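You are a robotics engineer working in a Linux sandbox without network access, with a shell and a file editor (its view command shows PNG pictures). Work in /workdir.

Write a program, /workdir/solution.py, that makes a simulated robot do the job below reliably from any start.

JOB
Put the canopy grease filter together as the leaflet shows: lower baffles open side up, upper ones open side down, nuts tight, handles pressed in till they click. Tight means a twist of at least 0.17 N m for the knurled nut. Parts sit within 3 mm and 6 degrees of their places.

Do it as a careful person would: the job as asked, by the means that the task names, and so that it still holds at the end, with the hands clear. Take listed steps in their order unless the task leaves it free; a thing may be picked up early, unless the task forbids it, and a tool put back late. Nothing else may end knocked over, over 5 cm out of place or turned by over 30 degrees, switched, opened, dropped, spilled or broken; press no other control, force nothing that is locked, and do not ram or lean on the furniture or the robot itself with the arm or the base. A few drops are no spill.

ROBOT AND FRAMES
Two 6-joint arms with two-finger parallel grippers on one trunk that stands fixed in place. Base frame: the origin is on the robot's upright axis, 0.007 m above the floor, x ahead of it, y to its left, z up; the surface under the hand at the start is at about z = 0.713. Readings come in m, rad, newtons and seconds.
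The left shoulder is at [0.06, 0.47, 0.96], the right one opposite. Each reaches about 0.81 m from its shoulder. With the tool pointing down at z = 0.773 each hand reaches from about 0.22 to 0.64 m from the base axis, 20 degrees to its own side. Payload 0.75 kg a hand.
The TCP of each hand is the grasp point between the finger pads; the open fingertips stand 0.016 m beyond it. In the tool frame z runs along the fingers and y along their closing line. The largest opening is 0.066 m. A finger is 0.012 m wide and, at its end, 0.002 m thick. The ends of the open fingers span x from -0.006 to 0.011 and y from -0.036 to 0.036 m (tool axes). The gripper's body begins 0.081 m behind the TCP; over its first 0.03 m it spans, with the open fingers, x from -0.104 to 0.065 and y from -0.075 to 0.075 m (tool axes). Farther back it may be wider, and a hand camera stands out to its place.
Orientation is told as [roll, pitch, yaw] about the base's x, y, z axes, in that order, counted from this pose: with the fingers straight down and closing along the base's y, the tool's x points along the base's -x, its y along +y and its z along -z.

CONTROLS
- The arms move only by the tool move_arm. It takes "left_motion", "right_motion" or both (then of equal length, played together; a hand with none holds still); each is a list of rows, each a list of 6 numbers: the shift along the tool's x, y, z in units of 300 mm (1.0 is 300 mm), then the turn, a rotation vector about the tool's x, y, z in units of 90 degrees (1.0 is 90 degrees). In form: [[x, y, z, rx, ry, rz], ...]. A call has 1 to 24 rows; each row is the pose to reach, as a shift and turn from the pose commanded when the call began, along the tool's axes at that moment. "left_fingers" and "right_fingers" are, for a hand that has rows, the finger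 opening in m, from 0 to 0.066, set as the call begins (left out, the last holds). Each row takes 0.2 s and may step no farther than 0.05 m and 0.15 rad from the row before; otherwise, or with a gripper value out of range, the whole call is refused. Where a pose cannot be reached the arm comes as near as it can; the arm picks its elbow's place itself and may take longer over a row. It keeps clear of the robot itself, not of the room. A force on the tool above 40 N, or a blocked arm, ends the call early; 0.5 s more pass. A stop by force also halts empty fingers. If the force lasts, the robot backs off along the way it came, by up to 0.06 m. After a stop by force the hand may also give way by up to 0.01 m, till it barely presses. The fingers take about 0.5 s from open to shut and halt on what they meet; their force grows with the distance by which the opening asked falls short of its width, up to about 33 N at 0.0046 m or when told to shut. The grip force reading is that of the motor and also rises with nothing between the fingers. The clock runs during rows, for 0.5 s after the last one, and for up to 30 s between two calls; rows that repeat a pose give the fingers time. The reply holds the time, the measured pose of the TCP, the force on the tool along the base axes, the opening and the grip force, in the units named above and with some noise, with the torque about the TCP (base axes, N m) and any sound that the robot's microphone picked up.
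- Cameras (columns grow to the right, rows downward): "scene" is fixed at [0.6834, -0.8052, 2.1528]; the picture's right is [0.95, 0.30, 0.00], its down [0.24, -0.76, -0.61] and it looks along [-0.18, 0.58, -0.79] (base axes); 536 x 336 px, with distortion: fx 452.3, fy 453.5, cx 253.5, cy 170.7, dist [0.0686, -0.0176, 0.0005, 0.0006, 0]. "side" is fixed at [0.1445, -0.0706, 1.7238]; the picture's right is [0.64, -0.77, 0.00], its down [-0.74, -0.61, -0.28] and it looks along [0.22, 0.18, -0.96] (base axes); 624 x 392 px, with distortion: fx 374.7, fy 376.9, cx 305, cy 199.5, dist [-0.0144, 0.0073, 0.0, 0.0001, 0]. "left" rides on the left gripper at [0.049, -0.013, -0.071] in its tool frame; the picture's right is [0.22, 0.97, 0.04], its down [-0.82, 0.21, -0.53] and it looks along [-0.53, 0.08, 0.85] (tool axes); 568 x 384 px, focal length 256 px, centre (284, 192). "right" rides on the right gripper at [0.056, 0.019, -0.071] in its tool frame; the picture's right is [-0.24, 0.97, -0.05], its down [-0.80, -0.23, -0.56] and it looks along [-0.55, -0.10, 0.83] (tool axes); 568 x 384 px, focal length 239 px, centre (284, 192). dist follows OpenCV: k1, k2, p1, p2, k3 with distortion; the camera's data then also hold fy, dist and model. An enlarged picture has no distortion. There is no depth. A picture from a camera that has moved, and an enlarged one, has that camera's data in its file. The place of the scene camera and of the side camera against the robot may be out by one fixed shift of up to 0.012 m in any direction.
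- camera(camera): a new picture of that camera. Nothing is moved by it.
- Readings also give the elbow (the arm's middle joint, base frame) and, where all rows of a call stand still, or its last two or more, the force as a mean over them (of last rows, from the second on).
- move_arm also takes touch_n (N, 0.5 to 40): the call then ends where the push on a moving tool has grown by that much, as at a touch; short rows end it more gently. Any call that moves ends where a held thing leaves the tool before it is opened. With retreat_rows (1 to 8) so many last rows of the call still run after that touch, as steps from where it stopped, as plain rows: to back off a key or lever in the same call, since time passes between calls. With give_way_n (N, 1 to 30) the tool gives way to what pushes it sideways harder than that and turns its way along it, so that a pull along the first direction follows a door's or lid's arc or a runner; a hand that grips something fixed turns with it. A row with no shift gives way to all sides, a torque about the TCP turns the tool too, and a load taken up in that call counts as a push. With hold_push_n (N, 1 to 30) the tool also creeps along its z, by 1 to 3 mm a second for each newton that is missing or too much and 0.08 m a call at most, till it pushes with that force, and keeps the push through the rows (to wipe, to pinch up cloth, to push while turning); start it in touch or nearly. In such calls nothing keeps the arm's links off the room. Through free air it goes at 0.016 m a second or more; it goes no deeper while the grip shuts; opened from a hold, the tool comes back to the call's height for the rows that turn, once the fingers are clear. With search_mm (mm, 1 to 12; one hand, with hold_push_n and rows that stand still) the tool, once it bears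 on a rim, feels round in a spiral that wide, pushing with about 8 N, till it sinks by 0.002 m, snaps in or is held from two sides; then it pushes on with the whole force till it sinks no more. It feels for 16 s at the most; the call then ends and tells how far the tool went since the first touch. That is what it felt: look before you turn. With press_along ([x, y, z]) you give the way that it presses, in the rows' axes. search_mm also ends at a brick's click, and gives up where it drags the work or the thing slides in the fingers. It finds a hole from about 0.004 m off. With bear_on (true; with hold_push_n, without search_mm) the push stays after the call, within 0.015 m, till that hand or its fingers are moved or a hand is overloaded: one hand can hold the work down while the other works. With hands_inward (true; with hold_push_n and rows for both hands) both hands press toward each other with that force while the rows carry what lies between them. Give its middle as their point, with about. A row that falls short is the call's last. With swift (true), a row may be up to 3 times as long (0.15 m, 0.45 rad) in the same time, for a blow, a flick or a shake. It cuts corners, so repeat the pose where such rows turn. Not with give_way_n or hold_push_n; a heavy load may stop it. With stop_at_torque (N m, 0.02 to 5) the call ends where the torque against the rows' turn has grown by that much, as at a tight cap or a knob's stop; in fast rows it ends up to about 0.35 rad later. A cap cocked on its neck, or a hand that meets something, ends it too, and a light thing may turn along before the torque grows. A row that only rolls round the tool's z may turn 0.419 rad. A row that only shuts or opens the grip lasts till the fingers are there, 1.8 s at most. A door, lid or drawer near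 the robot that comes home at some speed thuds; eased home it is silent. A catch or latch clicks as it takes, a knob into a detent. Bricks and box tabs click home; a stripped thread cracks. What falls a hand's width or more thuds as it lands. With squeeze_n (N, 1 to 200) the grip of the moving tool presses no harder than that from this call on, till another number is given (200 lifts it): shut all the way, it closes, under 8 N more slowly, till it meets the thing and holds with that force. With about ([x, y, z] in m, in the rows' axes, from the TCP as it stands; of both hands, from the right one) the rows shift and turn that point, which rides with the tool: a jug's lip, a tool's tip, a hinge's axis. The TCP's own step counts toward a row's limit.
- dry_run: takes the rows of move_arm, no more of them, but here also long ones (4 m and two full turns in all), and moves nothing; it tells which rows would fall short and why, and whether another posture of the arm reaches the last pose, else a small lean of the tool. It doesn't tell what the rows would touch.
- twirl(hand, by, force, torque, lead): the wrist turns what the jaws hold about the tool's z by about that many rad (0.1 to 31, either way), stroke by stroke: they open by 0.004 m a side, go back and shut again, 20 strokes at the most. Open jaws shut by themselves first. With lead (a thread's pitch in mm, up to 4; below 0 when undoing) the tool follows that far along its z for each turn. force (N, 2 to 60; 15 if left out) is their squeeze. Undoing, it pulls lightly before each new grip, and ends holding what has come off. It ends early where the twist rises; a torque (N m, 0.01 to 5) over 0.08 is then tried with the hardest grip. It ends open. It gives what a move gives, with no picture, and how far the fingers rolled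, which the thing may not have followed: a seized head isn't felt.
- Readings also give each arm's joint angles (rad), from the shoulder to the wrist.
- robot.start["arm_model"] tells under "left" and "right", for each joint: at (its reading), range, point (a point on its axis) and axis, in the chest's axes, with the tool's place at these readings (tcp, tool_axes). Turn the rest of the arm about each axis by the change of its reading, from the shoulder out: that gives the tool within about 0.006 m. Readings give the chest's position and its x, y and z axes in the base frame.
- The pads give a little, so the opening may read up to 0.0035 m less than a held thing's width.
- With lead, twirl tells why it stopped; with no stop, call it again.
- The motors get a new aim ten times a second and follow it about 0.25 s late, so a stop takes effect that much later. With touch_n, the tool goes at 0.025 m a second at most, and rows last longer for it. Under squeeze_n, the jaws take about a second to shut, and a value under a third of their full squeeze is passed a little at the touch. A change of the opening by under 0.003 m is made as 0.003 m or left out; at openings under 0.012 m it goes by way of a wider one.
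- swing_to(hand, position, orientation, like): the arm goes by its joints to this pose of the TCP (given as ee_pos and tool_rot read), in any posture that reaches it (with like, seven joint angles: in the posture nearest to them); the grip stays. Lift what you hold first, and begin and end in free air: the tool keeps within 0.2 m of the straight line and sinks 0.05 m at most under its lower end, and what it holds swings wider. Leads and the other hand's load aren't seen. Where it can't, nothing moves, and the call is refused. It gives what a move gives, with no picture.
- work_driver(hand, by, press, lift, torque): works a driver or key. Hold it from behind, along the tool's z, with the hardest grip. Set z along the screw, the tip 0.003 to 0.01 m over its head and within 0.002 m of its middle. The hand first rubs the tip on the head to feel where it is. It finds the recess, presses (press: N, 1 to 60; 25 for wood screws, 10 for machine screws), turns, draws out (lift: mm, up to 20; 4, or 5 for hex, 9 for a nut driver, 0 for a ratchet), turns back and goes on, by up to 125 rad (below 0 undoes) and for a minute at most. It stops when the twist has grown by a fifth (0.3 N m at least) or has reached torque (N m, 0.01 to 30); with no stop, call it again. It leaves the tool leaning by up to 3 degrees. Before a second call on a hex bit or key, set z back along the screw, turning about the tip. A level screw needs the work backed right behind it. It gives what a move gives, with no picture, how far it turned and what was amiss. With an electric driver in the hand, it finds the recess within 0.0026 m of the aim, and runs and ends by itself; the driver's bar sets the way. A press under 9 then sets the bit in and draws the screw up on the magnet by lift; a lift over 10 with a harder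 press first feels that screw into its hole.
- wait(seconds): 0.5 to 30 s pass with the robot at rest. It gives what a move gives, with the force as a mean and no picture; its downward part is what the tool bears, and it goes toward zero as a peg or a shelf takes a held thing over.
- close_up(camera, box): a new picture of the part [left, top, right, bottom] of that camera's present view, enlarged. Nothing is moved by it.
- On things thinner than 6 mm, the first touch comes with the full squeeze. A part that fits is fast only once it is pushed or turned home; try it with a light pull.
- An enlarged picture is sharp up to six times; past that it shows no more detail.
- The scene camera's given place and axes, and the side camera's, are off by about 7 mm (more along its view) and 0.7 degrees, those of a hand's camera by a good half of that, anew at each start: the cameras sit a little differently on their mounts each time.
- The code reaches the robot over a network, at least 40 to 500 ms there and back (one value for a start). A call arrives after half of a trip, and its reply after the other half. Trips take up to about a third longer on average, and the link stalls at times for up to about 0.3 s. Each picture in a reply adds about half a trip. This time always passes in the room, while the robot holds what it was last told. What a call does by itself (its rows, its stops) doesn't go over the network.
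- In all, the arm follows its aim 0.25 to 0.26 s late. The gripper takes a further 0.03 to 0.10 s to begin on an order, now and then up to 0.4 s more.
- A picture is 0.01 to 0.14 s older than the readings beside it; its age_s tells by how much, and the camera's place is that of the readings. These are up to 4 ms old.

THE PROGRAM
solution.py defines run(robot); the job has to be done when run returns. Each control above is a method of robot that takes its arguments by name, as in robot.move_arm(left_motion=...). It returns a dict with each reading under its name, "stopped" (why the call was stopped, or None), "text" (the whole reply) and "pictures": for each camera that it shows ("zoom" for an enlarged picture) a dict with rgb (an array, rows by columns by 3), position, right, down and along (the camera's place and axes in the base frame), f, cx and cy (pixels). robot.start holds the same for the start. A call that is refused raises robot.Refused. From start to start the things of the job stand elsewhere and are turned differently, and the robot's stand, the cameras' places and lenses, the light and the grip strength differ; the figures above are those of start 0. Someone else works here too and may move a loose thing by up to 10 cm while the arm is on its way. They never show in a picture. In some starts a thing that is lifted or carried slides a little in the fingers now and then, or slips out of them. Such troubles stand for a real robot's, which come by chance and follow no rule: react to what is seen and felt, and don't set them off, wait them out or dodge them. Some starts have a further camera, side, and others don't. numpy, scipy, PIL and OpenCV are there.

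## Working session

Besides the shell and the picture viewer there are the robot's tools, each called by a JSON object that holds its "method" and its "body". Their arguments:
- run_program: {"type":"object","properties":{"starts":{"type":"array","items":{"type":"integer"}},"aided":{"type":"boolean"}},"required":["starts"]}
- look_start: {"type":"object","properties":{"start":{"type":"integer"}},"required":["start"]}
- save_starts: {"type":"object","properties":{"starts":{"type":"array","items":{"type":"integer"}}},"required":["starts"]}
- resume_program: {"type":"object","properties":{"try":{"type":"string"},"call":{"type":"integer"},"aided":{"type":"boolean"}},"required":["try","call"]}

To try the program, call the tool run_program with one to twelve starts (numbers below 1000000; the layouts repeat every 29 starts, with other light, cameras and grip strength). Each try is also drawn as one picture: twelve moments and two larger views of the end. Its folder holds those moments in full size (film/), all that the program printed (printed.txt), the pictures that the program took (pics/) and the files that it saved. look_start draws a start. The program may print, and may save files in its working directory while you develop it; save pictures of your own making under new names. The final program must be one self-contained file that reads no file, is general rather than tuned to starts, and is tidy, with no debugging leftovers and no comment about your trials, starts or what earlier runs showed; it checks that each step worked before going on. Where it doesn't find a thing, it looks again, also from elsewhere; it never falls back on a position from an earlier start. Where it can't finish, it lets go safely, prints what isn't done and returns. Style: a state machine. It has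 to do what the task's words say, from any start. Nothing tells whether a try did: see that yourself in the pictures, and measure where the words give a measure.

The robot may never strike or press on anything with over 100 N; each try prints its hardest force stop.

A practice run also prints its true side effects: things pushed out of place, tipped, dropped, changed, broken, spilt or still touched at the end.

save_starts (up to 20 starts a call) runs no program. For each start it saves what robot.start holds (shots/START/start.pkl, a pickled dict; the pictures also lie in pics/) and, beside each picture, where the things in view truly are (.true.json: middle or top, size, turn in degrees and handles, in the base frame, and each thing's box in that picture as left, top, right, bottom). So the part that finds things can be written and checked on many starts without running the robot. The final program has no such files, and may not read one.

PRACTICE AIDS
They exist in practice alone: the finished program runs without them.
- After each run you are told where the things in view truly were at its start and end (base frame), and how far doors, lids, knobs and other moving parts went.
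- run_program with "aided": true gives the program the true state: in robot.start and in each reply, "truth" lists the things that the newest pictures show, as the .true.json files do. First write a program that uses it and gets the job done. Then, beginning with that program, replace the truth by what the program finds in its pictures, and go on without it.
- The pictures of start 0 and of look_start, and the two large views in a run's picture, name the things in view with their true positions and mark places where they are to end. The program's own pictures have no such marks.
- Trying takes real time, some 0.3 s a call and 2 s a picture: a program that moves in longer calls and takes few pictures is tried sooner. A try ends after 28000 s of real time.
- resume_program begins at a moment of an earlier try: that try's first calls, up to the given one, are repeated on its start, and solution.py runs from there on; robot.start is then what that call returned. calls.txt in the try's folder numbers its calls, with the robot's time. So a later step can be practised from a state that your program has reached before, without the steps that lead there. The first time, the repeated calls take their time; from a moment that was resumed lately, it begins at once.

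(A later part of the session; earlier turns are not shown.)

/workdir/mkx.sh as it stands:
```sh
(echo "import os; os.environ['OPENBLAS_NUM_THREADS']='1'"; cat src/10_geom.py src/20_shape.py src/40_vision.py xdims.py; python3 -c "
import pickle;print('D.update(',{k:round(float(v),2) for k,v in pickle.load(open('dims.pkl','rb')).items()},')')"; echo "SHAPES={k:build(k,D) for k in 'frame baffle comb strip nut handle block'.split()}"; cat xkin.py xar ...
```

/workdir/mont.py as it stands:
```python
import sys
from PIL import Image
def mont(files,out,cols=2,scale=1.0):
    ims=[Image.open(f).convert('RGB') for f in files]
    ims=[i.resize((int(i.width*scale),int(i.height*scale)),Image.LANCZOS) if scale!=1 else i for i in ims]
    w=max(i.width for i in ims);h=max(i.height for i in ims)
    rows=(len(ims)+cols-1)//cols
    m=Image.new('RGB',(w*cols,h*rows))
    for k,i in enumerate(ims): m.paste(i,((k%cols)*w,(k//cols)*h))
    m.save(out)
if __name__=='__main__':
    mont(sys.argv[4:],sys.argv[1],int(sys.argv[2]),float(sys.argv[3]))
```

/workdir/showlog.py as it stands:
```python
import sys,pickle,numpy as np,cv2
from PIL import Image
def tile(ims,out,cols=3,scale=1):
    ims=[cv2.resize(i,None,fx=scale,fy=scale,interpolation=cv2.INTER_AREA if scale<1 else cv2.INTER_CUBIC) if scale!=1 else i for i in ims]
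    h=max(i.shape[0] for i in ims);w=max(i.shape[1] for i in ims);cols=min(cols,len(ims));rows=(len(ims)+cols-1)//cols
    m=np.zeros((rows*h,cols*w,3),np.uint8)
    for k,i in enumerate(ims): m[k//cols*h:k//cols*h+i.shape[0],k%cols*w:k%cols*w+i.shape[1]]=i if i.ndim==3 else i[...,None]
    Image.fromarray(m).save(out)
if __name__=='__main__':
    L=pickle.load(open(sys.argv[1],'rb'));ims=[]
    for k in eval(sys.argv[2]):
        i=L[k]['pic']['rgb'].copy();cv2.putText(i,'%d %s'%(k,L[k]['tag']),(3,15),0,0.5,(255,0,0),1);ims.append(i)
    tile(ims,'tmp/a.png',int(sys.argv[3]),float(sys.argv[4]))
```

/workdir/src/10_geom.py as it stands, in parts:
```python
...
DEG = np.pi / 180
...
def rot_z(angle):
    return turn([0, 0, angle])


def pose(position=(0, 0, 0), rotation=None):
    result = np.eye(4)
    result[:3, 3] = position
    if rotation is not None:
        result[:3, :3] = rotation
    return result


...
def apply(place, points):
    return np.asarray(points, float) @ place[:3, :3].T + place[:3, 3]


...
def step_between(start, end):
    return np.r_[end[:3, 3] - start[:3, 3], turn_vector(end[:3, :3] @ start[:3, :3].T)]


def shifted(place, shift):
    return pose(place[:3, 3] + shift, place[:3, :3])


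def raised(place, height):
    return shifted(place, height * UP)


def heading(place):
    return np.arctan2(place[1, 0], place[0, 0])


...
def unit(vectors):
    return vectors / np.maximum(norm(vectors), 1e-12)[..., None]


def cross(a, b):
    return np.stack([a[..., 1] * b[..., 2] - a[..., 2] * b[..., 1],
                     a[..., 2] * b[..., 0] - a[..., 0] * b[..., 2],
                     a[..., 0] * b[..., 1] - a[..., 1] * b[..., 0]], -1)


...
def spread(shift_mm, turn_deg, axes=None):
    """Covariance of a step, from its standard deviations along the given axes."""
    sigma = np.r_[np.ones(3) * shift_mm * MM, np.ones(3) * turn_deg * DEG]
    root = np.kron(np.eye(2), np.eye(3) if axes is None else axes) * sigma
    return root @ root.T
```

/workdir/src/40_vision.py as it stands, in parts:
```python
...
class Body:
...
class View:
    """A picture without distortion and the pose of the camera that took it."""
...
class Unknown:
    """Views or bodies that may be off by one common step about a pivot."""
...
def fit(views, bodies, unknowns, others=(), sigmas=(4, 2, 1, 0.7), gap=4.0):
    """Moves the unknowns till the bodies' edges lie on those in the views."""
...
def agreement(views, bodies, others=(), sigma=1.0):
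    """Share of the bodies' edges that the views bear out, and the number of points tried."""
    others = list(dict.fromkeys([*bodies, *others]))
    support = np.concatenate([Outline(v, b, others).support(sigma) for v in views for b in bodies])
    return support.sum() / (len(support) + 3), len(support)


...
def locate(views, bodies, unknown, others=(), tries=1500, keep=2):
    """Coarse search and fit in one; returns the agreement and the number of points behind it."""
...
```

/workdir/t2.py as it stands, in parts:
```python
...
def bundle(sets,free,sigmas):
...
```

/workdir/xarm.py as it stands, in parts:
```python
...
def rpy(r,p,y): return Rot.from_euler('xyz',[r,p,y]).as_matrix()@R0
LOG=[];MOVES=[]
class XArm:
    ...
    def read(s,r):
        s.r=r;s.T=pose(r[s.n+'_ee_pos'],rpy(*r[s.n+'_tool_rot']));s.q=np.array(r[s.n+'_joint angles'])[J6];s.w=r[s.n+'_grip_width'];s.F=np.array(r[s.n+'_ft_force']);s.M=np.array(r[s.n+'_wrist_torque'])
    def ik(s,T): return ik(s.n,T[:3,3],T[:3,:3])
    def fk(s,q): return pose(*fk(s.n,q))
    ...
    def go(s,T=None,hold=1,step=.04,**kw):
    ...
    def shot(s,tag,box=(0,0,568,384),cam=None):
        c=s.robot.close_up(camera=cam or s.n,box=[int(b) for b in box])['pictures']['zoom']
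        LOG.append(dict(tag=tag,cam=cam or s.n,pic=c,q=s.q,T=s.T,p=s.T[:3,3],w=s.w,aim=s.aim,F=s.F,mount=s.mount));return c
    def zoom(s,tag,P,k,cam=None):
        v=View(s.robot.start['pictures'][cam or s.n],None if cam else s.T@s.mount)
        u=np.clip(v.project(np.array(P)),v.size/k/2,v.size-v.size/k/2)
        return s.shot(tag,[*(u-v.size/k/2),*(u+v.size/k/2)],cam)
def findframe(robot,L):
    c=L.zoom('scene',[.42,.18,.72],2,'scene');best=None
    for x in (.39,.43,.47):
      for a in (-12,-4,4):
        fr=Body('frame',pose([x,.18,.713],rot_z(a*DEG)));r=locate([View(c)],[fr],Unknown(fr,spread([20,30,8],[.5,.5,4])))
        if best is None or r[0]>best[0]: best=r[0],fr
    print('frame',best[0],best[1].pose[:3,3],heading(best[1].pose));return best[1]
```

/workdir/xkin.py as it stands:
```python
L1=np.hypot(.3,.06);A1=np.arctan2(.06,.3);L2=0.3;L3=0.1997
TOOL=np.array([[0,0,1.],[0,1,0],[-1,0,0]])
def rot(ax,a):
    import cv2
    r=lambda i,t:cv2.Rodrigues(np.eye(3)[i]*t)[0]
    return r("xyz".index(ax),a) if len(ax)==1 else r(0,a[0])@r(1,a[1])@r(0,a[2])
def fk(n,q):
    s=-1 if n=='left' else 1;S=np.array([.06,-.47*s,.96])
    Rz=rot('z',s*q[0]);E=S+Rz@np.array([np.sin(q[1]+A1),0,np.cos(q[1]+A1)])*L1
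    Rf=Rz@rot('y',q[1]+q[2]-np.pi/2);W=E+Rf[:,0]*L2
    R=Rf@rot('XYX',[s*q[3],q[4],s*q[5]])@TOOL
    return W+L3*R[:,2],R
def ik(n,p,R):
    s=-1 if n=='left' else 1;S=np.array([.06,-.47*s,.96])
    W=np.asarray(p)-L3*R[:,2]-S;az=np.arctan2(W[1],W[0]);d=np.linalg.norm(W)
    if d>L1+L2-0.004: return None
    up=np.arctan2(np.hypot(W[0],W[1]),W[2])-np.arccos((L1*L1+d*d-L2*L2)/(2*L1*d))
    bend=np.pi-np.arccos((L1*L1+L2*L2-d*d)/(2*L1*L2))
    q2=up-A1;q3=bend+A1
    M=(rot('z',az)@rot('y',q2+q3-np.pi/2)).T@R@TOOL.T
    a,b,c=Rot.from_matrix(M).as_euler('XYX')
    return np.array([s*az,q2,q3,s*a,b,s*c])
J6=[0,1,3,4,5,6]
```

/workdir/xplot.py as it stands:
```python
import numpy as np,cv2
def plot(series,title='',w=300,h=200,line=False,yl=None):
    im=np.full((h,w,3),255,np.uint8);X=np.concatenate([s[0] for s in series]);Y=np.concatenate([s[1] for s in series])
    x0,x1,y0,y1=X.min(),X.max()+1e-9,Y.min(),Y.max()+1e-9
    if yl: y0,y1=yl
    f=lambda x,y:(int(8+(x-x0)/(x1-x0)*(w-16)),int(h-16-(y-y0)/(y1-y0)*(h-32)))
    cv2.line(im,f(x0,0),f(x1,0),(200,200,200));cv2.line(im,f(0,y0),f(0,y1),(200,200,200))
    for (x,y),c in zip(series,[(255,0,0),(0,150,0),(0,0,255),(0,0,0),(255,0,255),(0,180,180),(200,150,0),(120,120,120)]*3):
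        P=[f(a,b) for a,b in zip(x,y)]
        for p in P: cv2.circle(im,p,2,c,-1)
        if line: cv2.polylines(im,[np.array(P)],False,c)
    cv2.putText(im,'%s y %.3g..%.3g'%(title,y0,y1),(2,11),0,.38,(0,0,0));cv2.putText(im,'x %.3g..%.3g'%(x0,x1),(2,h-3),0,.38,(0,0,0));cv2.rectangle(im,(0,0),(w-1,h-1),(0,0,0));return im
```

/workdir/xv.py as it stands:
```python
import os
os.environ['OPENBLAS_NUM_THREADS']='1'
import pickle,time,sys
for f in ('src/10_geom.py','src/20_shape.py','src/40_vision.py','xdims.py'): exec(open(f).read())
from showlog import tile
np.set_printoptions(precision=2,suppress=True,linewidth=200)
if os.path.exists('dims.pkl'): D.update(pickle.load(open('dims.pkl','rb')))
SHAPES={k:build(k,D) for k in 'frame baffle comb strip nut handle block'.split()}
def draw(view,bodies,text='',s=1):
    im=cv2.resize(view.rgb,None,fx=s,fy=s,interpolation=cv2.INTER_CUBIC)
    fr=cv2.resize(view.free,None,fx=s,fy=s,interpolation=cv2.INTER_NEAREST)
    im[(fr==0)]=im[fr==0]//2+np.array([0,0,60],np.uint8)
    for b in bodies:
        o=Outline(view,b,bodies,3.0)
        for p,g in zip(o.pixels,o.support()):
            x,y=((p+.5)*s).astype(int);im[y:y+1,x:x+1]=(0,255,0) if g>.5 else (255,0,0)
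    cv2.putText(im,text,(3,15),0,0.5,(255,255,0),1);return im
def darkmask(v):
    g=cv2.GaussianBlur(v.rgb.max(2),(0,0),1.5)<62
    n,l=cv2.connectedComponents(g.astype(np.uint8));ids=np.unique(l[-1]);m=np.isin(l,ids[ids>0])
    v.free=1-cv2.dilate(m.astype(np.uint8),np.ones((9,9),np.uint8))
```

View /workdir/tmp/a.png

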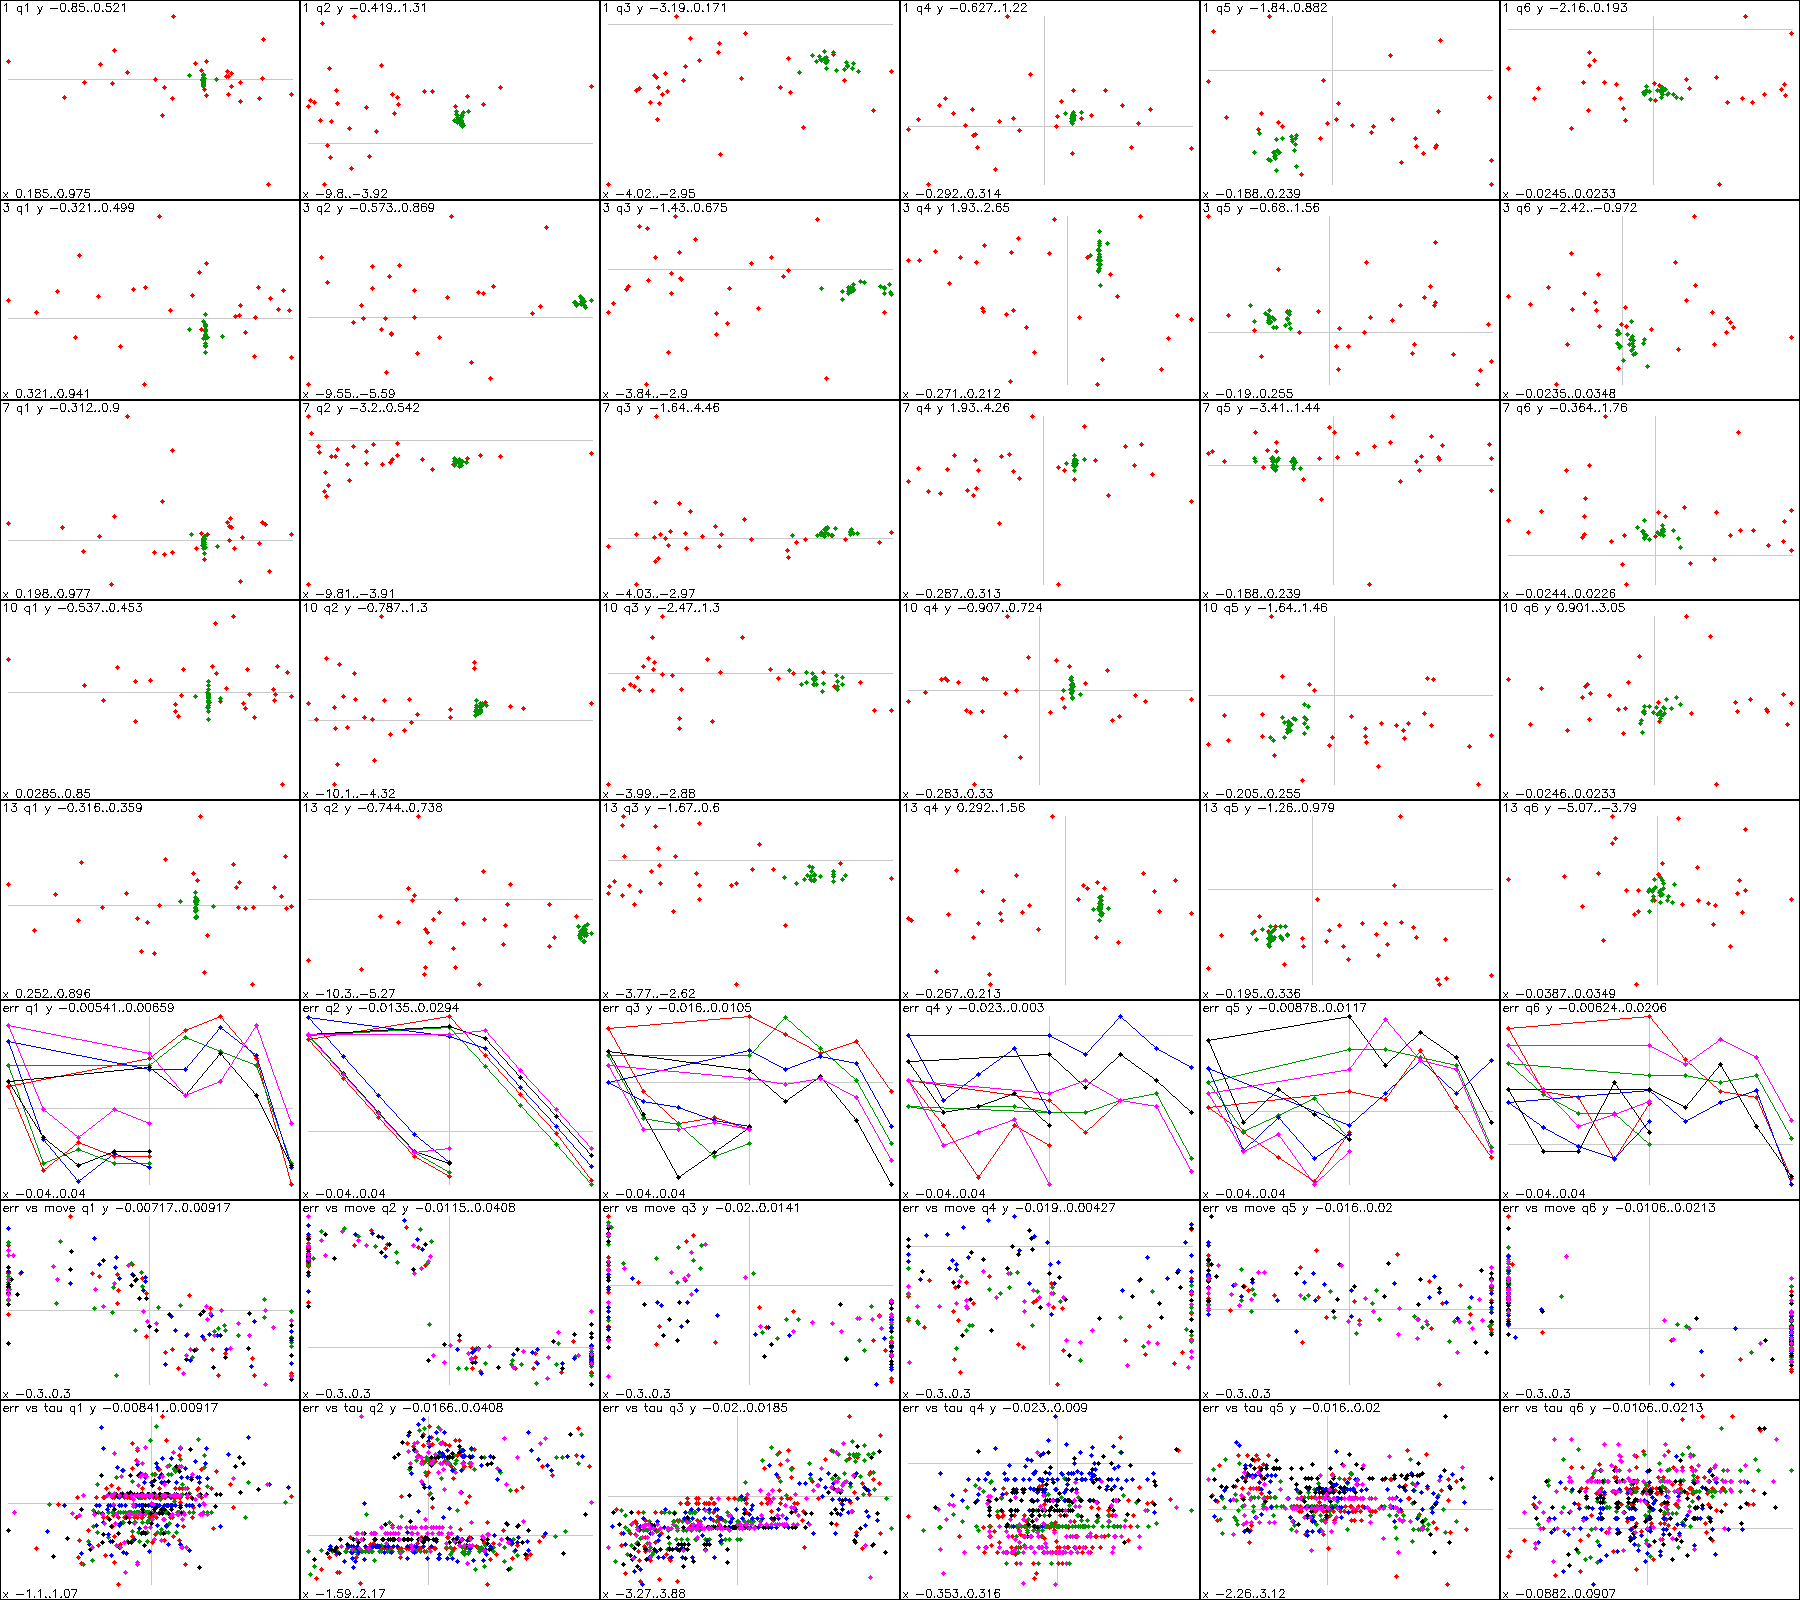

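```bash
cd /workdir; sed -i 's/if d>L1+L2-0.004: return None/if d>L1+L2-0.0001: return None/' xkin.py; cat >> xarm.py <<'EOF'
def brief(r,n='left'): return [l.replace(n+'_','') for l in r['text'].split('\n') if not l.startswith(('right' if n=='left' else 'left','chest',n+'_elbow',n+' joints',n+'_joint',n+'_tool'))]
def run(robot):
  try: main(robot)
  except Exception as e:
    import traceback;print(traceback.format_exc()[-500:])
  pickle.dump(LOG,open('log.pkl','wb'));pickle.dump(MOVES,open('moves.pkl','wb'))
EOF
cat > e2.py <<'EOF'
def main(robot):
    L=XArm(robot,'left');R=XArm(robot,'right');rng=np.random.default_rng(0)
    R.go(pose([0.3,-0.5,0.98],rpy(0,0,0)));L.go(pose([0.33,0.47,1.05],rpy(0,0,0)))
    fr=findframe(robot,L);c=fr.pose[:3,3].copy();c[2]=.72;LOG[0]['frame']=fr.pose
    T0=pose(c+[-.06,0.05,.13],rpy(0,0,-1.57));L.go(T0,hold=2);q0=L.ik(T0)
    L.go(L.fk(q0-.04));L.go(L.fk(q0));L.tag='up'
    for k in range(30): L.go(L.fk(q0+.0007*k),hold=0)
    L.tag='down'
    for k in range(30): L.go(L.fk(q0+.021-.002*k),hold=0)
    L.tag='rest'
    for k in range(5): L.go(hold=0)
    L.tag='touch';L.go(T0,hold=2);v=View(L.shot('f'));print(locate([v],[fr],Unknown(fr,spread(12,3))),fr.pose[:3,3])
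    T0=pose(apply(fr.pose,[0,.09,.06]),rpy(0,0,-1.57+heading(fr.pose)));L.go(raised(T0,.05),fingers=0.02);L.go(T0)
    for tn in (2,5):
        r=L.go(raised(T0,-.07),step=.005,hold=0,touch_n=tn);print(brief(r));L.shot('touch')
        L.aim=L.T;L.go(hold=2);print(L.T[:3,3],L.F);L.go(raised(L.aim,.03));print(step_between(L.aim,L.T).round(4),L.F);L.go(raised(L.aim,.03));L.go(T0);print(step_between(L.aim,L.T).round(4),L.F)
    L.go(raised(T0,.05))
    T0=pose(apply(fr.pose,[0,.1415,.035]),rpy(0,0,heading(fr.pose)));L.go(raised(T0,.06),fingers=0.025);L.go(T0,step=.01)
    print(brief(L.go(fingers=0,hold=3)));L.shot('grip')
    print(brief(L.go(shifted(T0,[0,0,.05]),step=.005)));L.zoom('s',c,3,'scene');L.shot('grip')
    print(brief(L.go(shifted(T0,[-.07,0,.05]),step=.005)));L.zoom('s',c,3,'scene')
    L.go(shifted(T0,[-.07,0,0]),step=.005);L.go(fingers=.02,hold=2);L.go(raised(L.aim,.1));L.zoom('s',c,3,'scene')
EOF
sh mkx.sh e2.py; rm -rf runs/008*/pics
```

```text
(no output)
```

{"method": "run_program", "body": {"starts": [5,10]}}

```text
start 5: the program ran to its end; ended at 112 s after 101 calls; force stops 0; side effects: none; picture: runs/009_start5/film.png
truly, at the start (base frame, m): 
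truly, at the end (base frame, m): 
frame 0.7721070729336983 [0.46933003 0.19961997 0.71961489] 0.00839963131410398
(np.float64(0.6443064558608593), 1172) [0.47313779 0.20776639 0.72327679]
STOP stopped in row 10 (left hand): the force on the tool changed by as much as was asked; the commanded pose now lies on the row's line, as far along as the tool got
['t: 76.0', 'ee_pos: [0.4748, 0.2938, 0.7461]', 'ft_force: [3.0, -1.0, -1.4]', 'wrist_torque: [-0.06, -0.15, -0.06]', 'grip_width: 0.0202', 'grip_force: 0.0', "stopped in row 10 (left hand): the force on the tool changed by as much as was asked; the commanded pose now lies on the row's line, as far along as the tool got"]
[0.4748 0.2938 0.7461] [ 2.5 -1.  -2.3]
[-0.003   0.0011 -0.0073  0.0067  0.0161  0.002 ] [ 6.5 -1.6 -4.9]
[ 0.0033 -0.0034  0.0125 -0.0037 -0.0151 -0.0012] [-1.2 -0.4  2.5]
STOP stopped in row 12 (left hand): the force on the tool changed by as much as was asked; the commanded pose now lies on the row's line, as far along as the tool got
['t: 83.8', 'ee_pos: [0.4752, 0.2954, 0.7451]', 'ft_force: [0.0, 0.2, 6.7]', 'wrist_torque: [0.07, 0.01, -0.05]', 'grip_width: 0.0211', 'grip_force: 1.6', "stopped in row 12 (left hand): the force on the tool changed by as much as was asked; the commanded pose now lies on the row's line, as far along as the tool got"]
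[0.4752 0.2954 0.7451] [-1.1  0.8  5.4]
[-0.0035  0.0012 -0.0113  0.0057  0.0141 -0.    ] [ 7.1 -3.7 -5.5]
[ 0.0023 -0.0021  0.0075 -0.0047 -0.0161 -0.0002] [ 2.8 -1.5  2.6]
['t: 96.5', 'ee_pos: [0.4736, 0.3472, 0.7655]', 'ft_force: [0.9, -0.2, 4.3]', 'mean force: [1.46, -0.31, 3.95]', 'wrist_torque: [0.14, 0.07, 0.05]', 'grip_width: 0.0029', 'grip_force: 27.9']
['t: 99.8', 'ee_pos: [0.4605, 0.3511, 0.7898]', 'ft_force: [0.0, -0.8, -10.0]', 'wrist_torque: [0.2, -0.38, 0.16]', 'grip_width: 0.0032', 'grip_force: 28.0']
['t: 104.2', 'ee_pos: [0.3981, 0.3519, 0.7981]', 'ft_force: [9.3, -2.0, -9.8]', 'wrist_torque: [0.28, 0.04, 0.29]', 'grip_width: 0.0038', 'grip_force: 27.8']

start 10: the program ran to its end; ended at 110 s after 101 calls; force stops 0; side effects: none; picture: runs/009_start10/film.png
truly, at the start (base frame, m): 
truly, at the end (base frame, m): 
frame 0.7788242178749556 [0.43125688 0.20242189 0.72554793] -0.1330635222349897
(np.float64(0.697162329475874), 1389) [0.43996042 0.18356705 0.71704601]
STOP stopped in row 7 (left hand): the force on the tool changed by as much as was asked; the commanded pose now lies on the row's line, as far along as the tool got
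['t: 74.5', 'ee_pos: [0.4564, 0.2737, 0.7533]', 'ft_force: [0.3, -1.0, -1.8]', 'wrist_torque: [-0.1, -0.18, 0.0]', 'grip_width: 0.0196', 'grip_force: 0.0', "stopped in row 7 (left hand): the force on the tool changed by as much as was asked; the commanded pose now lies on the row's line, as far along as the tool got"]
[0.4543 0.2746 0.7535] [-0.5  1.1 -2.9]
[-0.0059  0.0029 -0.0079  0.0137  0.0271  0.0003] [ 0.4  0.1 -5.3]
[ 0.002  -0.0017  0.011  -0.0049 -0.0113  0.002 ] [ 2.3 -0.2  2.3]
STOP stopped in row 13 (left hand): the force on the tool changed by as much as was asked; the commanded pose now lies on the row's line, as far along as the tool got
['t: 82.4', 'ee_pos: [0.4562, 0.2717, 0.7378]', 'ft_force: [-0.3, 0.3, 4.5]', 'wrist_torque: [-0.01, -0.14, 0.03]', 'grip_width: 0.0196', 'grip_force: 0.4', "stopped in row 13 (left hand): the force on the tool changed by as much as was asked; the commanded pose now lies on the row's line, as far along as the tool got"]
[0.4562 0.2717 0.7378] [ 3.6 -1.2  3.2]
[-0.0044  0.002  -0.011   0.0112  0.0245  0.001 ] [ 3.9 -1.6 -4.6]
[-0.0009  0.      0.0041  0.0007  0.0039 -0.002 ] [-3.4  0.9  3. ]
['t: 95.4', 'ee_pos: [0.4657, 0.3241, 0.7576]', 'ft_force: [2.9, -0.5, 3.6]', 'mean force: [2.45, -0.06, 3.35]', 'wrist_torque: [0.24, 0.21, -0.06]', 'grip_width: 0.0028', 'grip_force: 32.9']
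['t: 98.7', 'ee_pos: [0.4555, 0.3263, 0.7845]', 'ft_force: [3.6, -2.0, -9.5]', 'wrist_torque: [0.22, -0.26, 0.21]', 'grip_width: 0.0036', 'grip_force: 33.0']
['t: 103.0', 'ee_pos: [0.3907, 0.3275, 0.7916]', 'ft_force: [8.4, -2.2, -8.3]', 'wrist_torque: [0.37, 0.11, 0.26]', 'grip_width: 0.0036', 'grip_force: 32.5']
```

```bash
cd /workdir; head -12 runs/009_start10/printed.txt | cut -c1-600; cat > t7.py <<'EOF'
from xv import *
from xplot import plot
Rot=Rotation;exec(open('xkin.py').read())
Ms=[pickle.load(open(f'runs/009_start{s}/moves.pkl','rb')) for s in (5,10)];ims=[]
for tags in (['up'],['down','rest']):
  for j in range(6):
    S=[]
    for M in Ms:
        m=[x for x in M if x['tag'] in tags];q=np.array([ik('left',x['T'][:3,3],x['T'][:3,:3])[j] for x in m]);S.append((np.arange(len(q)),q-q[0]))
    ims.append(plot(S,'q%d'%(j+1),284,192,line=True))
tile(ims,'tmp/b.png',6)
ims=[]
for s in (5,10):
    L=pickle.load(open(f'runs/009_start{s}/log.pkl','rb'));ims+=[l['pic']['rgb'] for l in L if l['tag']=='s']
tile(ims,'tmp/a.png',3)
EOF
python3 t7.py; python3 mont.py tmp/a.png 1 1 tmp/a.png tmp/b.png
```

```text
frame 0.7788242178749556 [0.43125688 0.20242189 0.72554793] -0.1330635222349897
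(np.float64(0.697162329475874), 1389) [0.43996042 0.18356705 0.71704601]
STOP stopped in row 7 (left hand): the force on the tool changed by as much as was asked; the commanded pose now lies on the row's line, as far along as the tool got
['t: 74.5', 'ee_pos: [0.4564, 0.2737, 0.7533]', 'ft_force: [0.3, -1.0, -1.8]', 'wrist_torque: [-0.1, -0.18, 0.0]', 'grip_width: 0.0196', 'grip_force: 0.0', "stopped in row 7 (left hand): the force on the tool changed by as much as was asked; the commanded pose now lies on the row's line, as far along as the tool got"]
[0.4543 0.2746 0.7535] [-0.5  1.1 -2.9]
[-0.0059  0.0029 -0.0079  0.0137  0.0271  0.0003] [ 0.4  0.1 -5.3]
[ 0.002  -0.0017  0.011  -0.0049 -0.0113  0.002 ] [ 2.3 -0.2  2.3]
STOP stopped in row 13 (left hand): the force on the tool changed by as much as was asked; the commanded pose now lies on the row's line, as far along as the tool got
['t: 82.4', 'ee_pos: [0.4562, 0.2717, 0.7378]', 'ft_force: [-0.3, 0.3, 4.5]', 'wrist_torque: [-0.01, -0.14, 0.03]', 'grip_width: 0.0196', 'grip_force: 0.4', "stopped in row 13 (left hand): the force on the tool changed by as much as was asked; the commanded pose now lies on the row's line, as far along as the tool got"]
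[0.4562 0.2717 0.7378] [ 3.6 -1.2  3.2]
[-0.0044  0.002  -0.011   0.0112  0.0245  0.001 ] [ 3.9 -1.6 -4.6]
[-0.0009  0.      0.0041  0.0007  0.0039 -0.002 ] [-3.4  0.9  3. ]
```

View /workdir/tmp/a.png

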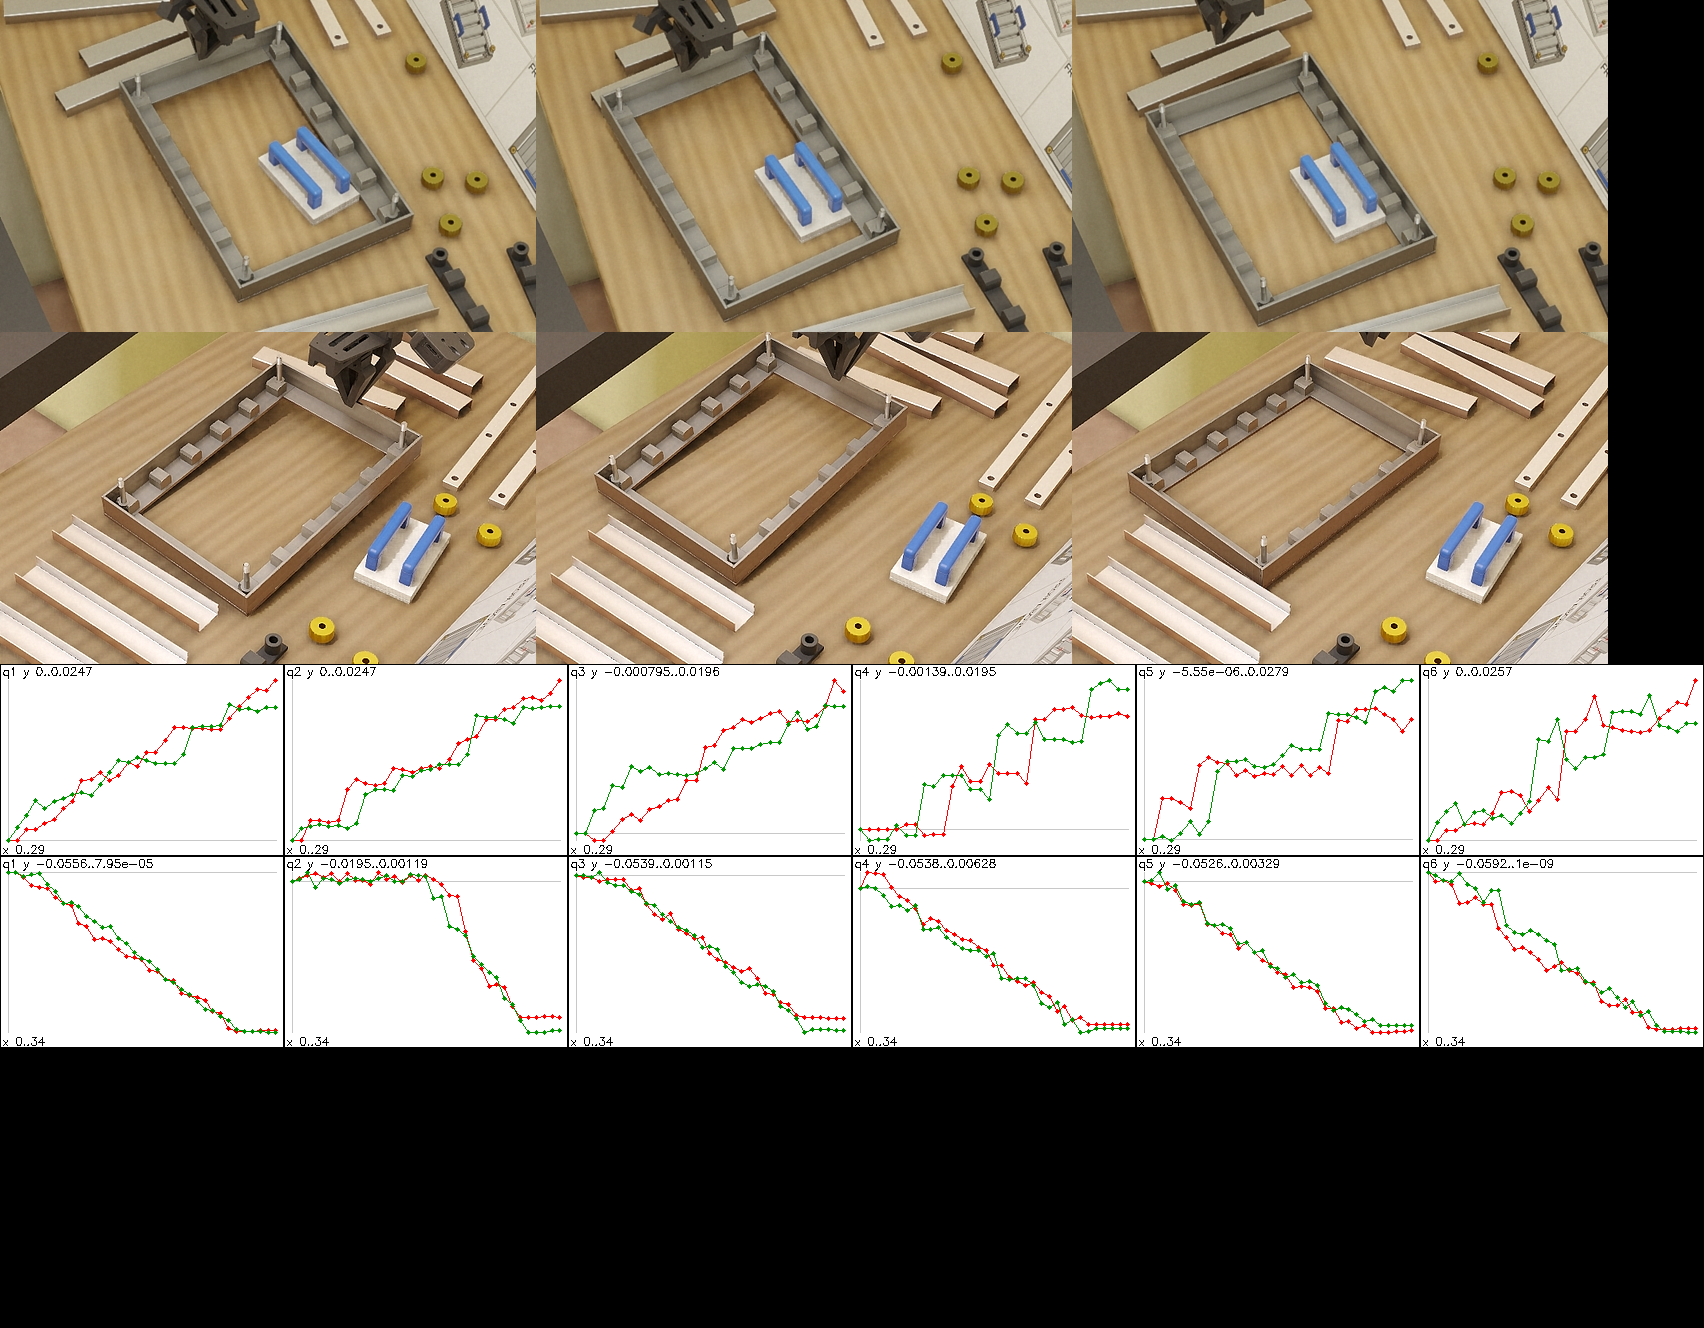

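```bash
cd /workdir; cat > t7.py <<'EOF'
from xv import *
Rot=Rotation;exec(open('xkin.py').read())
np.set_printoptions(precision=1)
M=pickle.load(open(f'runs/009_start10/moves.pkl','rb'))
m=[x for x in M if x['tag']=='up']
for x in m: print((x['T'][:3,3]-m[0]['T'][:3,3])*1e3,step_between(x['aim'],x['T'])*1e3,(x['q']-m[0]['q'])*1e3)
print((m[-1]['aim'][:3,3]-m[0]['aim'][:3,3])*1e3)
EOF
python3 t7.py
```

```text
[0. 0. 0.] [  4.9   0.4   5.5  -7.  -18.    1.1] [0. 0. 0. 0. 0. 0.]
[-0.5 -0.3 -0.7] [  5.1   0.1   5.2  -5.7 -19.    0.6] [2. 2. 0. 0. 0. 2.]
[-1.9 -0.2 -1.5] [  4.3   0.2   4.9  -4.5 -18.1   0.2] [3. 2. 4. 0. 0. 4.]
[-2.4 -0.9 -1.7] [  4.4  -0.4   5.1  -5.2 -20.1  -1.3] [5. 2. 4. 0. 0. 4.]
[-3.4  0.  -2.3] [  4.    0.5   4.9  -5.  -18.2  -2.7] [5. 2. 7. 0. 0. 4.]
[-3.8  0.  -2.3] [  4.2   0.5   5.3  -3.8 -19.2  -3.1] [7. 2. 7. 0. 2. 6.]
[-4.3  0.2 -2.8] [  4.3   0.8   5.3  -4.5 -21.2  -3.6] [7. 4. 7. 0. 2. 6.]
[-5.3 -0.7 -2.9] [  3.9  -0.1   5.6  -8.3 -18.3  -2. ] [7. 4. 7. 9. 5. 2.]
[-7.3  0.6 -4.7] [ 2.6  1.2  4.2 -1.1 -9.3 -2.4] [ 9.  7.  7.  7. 14.  4.]
[-7.4  0.6 -4.8] [ 3.1  1.2  4.5 -1.9 -9.3 -2.8] [ 9.  9.  7.  7. 14.  4.]
[-7.8  0.1 -4.8] [  3.3   0.7   5.   -2.6 -11.3  -3.3] [10.  9.  7.  7. 14.  6.]
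[-8.2 -0.5 -4.7] [  3.5   0.2   5.5  -3.4 -13.4  -3.7] [12.  9.  7.  7. 14.  7.]
[-8.4 -0.8 -5.6] [  3.9  -0.1   5.   -2.2 -15.4   2.9] [12. 11.  7.  5. 14. 16.]
[-8.4 -0.7 -5.6] [  4.5   0.    5.4  -2.9 -17.4   2.4] [12. 11.  7.  5. 14. 16.]
[-8.8 -0.5 -6.1] [  4.8   0.2   5.3  -1.7 -18.4   4. ] [12. 11.  9.  5. 14. 16.]
[-10.   -1.1  -6.3] [  4.2  -0.3   5.6  -6.5 -14.5   2.7] [12. 12.  9. 14. 16. 14.]
[-10.1  -1.1  -6.4] [  4.7  -0.3   5.9  -7.4 -14.5   2.2] [12. 12.  9. 14. 16. 14.]
[-10.7  -0.4  -7. ] [  4.7   0.4   5.7  -6.1 -15.5   2.8] [12. 12. 12. 14. 16. 14.]
[-10.7  -0.4  -7. ] [  5.3   0.4   6.1  -6.9 -17.5   2.4] [12. 12. 12. 14. 16. 14.]
[-11.3  -0.9  -7.6] [  5.3  -0.1   5.9  -7.8 -17.5   2. ] [14. 14. 12. 14. 16. 16.]
[-13.7  -0.7  -9.9] [  3.6   0.1   4.    0.4 -10.5   2.6] [17. 19. 12. 12. 21. 21.]
[-13.8  -0.7  -9.9] [  4.1   0.1   4.4  -0.4 -12.5   2.2] [17. 19. 12. 12. 23. 21.]
[-13.8  -0.7  -9.9] [  4.7   0.2   4.8  -1.3 -14.5   1.7] [17. 19. 12. 12. 23. 21.]
[-14.4  -0.3 -10.3] [  4.7   0.6   4.8  -1.1 -15.5   0.3] [19. 19. 14. 12. 23. 21.]
[-15.4  -1.1 -10.4] [  4.3  -0.2   5.2  -1.9 -17.5  -0.1] [21. 19. 14. 12. 23. 25.]
[-16.3  -1.4 -10.8] [  4.1  -0.5   5.2  -3.8 -11.5  -0.4] [21. 21. 14. 19. 26. 20.]
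[-16.6  -1.4 -10.8] [  4.4  -0.5   5.6  -4.6 -12.6  -0.8] [21. 21. 14. 19. 26. 20.]
[-17.3  -0.8 -11.5] [  4.3   0.1   5.3  -4.5 -12.5  -1.2] [21. 21. 16. 19. 26. 20.]
[-17.6  -0.6 -11.5] [  4.6   0.3   5.7  -3.3 -13.5  -1.7] [21. 21. 16. 19. 28. 20.]
[-17.6  -0.6 -11.5] [  5.2   0.3   6.1  -4.2 -15.5  -2.1] [21. 21. 16. 19. 28. 20.]
[-17.9  -0.5 -12.1]
```

```bash
cd /workdir; cat > t8.py <<'EOF'
from t2 import *
def world():
    z=.713;B=lambda k,x,y,a,h=0:Body(k,pose([x,y,z+h],rot_z(a*DEG)))
    X=unit(np.array([-76,-158,0.]));Z=unit(np.array([-158,76,0.]))
    return [B('frame',.415,.166,-6.3),B('strip',.639,.434,81.1),B('strip',.5995,.445,80.2),B('nut',.628,.266,0),B('nut',.575,.268,0),Body('handle',pose([.695,.394,z+.007],np.c_[X,np.cross(Z,X),Z])),B('block',.584,.1384,90),B('handle',.566,.1384,90,.010),B('comb',.568,-.1364,92.5),B('baffle',.510,-.1364,81.7)]
bs=world();L=pickle.load(open('runs/006_start1/log.pkl','rb'));vs=[View(l['pic']) for l in L[:6]]
print(locate(vs,bs[:1],Unknown(vs,spread([5,5,10],.4),bs[0].pose[:3,3])))
for b in bs[1:]: print(b.kind,locate(vs,[b],Unknown(b,spread([3,3,.01],[.01,.01,1])),bs))
views=[]
for s in (1,30,59):
    L=pickle.load(open(f'runs/006_start{s}/log.pkl','rb'))
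    for g in [range(0,6),range(6,12)]+[(k,k+1) for k in (12,14,20,22,24,26,28)]:
        vs=[View(L[k]['pic']) for k in g];hand=len(g)==2
        if hand and g[0]!=14: [darkmask(v) for v in vs]
        u=Unknown(vs,spread(10,2),L[g[0]]['p']) if hand else Unknown(vs,spread(15,.7),[.5,.1,.72])
        r=locate(vs[:1],bs,u,keep=3);fit(vs,bs,[Unknown(vs,spread(3,1),u.pivot)],sigmas=(3,2,1.5,1));r2=agreement(vs,bs)
        if r[0]>.42:
            views+=vs
            for v,k in zip(vs,g): v.id=(s,k)
        else: print('drop',s,g,r)
free='fx fy fh ox oy bx0 bx1 bh sx sy sh cr ch bl bwid bhh cl cw th slh sl tww pl pw pt nr nh hl hw h0 h1 hpw hpy kl kw kh ky hp'.split()
bundle([(views,bs)],free,[2.5,2.5,2,2,1.5,1.5,1.5,1,1,1])
free+='ft ff bw bb sr bt ct tw tb shr pr pr2 nhr pinr pinl kr'.split()
bundle([(views,bs)],free,[.7]*8)
pickle.dump((D,[(v.id,v.pose) for v in views],[(b.kind,b.pose) for b in bs]),open('tmp/bundle.pkl','wb'))
tile([draw(v,bs,s=1.5) for v in views if v.id in [(1,13),(1,15),(1,21),(1,23),(1,25),(1,27),(1,29),(1,9)]],'tmp/a.png',2)
EOF
time python3 t8.py
```

```text
(np.float64(0.7662356867953471), 3516)
strip (np.float64(0.8633769867509165), 503)
strip (np.float64(0.8330885618498067), 561)
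nut (np.float64(0.8450828265087212), 223)
nut (np.float64(0.8176002159692731), 249)
handle (np.float64(0.4168289611987562), 185)
block (np.float64(0.9160452926402092), 402)
handle (np.float64(0.5233372301014668), 288)
comb (np.float64(0.7990777483323074), 878)
baffle (np.float64(0.6142495013713484), 906)
{'fx': 99.91, 'fy': 141.68, 'fh': 27.79, 'ox': 73.11, 'oy': 117.95, 'bx0': 76.31, 'bx1': 94.29, 'bh': 15.21, 'sx': 85.3, 'sy': 124.86, 'sh': 49.35, 'cr': 6.15, 'ch': 15.89, 'bl': 96.14, 'bwid': 15.37, 'bhh': 12.41, 'cl': 136.99, 'cw': 9.0, 'th': 17.42, 'slh': 17.68, 'sl': 7.69, 'tww': 8.97, 'pl': 136.86, 'pw': 9.11, 'pt': 6.64, 'nr': 11.12, 'nh': 11.51, 'hl': 41.03, 'hw': 4.96, 'h0': 17.68, 'h1': 26.45, 'hpw': 5.27, 'hpy': 5.58, 'kl': 50.36, 'kw': 30.05, 'kh': 9.05, 'ky': 17.96, 'hp': 35.06}
{'fx': 100.05, 'fy': 141.92, 'fh': 27.43, 'ox': 73.05, 'oy': 117.85, 'bx0': 76.2, 'bx1': 94.16, 'bh': 14.99, 'sx': 85.12, 'sy': 124.84, 'sh': 49.1, 'cr': 6.2, 'ch': 15.68, 'bl': 96.24, 'bwid': 15.07, 'bhh': 12.7, 'cl': 136.99, 'cw': 9.0, 'th': 17.33, 'slh': 17.72, 'sl': 7.69, 'tww': 8.96, 'pl': 136.86, 'pw': 9.13, 'pt': 6.26, 'nr': 11.09, 'nh': 11.47, 'hl': 40.93, 'hw': 4.76, 'h0': 16.89, 'h1': 26.01, 'hpw': 5.72, 'hpy': 4.88, 'kl': 50.29, 'kw': 30.09, 'kh': 9.07, 'ky': 17.96, 'hp': 35.07, 'ft': 2.81, 'ff': 1.77, 'bw': 16.37, 'bb': 1.96, 'sr': 2.83, 'bt': -0.05, 'ct': 4.1, 'tw': 16.35, 'tb': 2.01, 'shr': 4.1, 'pr': 3.65, 'pr2': 3.48, 'nhr': 3.14, 'pinr': 2.86, 'pinl': 6.5, 'kr': 3.97}
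real	1m11.570s
user	1m9.439s
sys	0m0.720s
```

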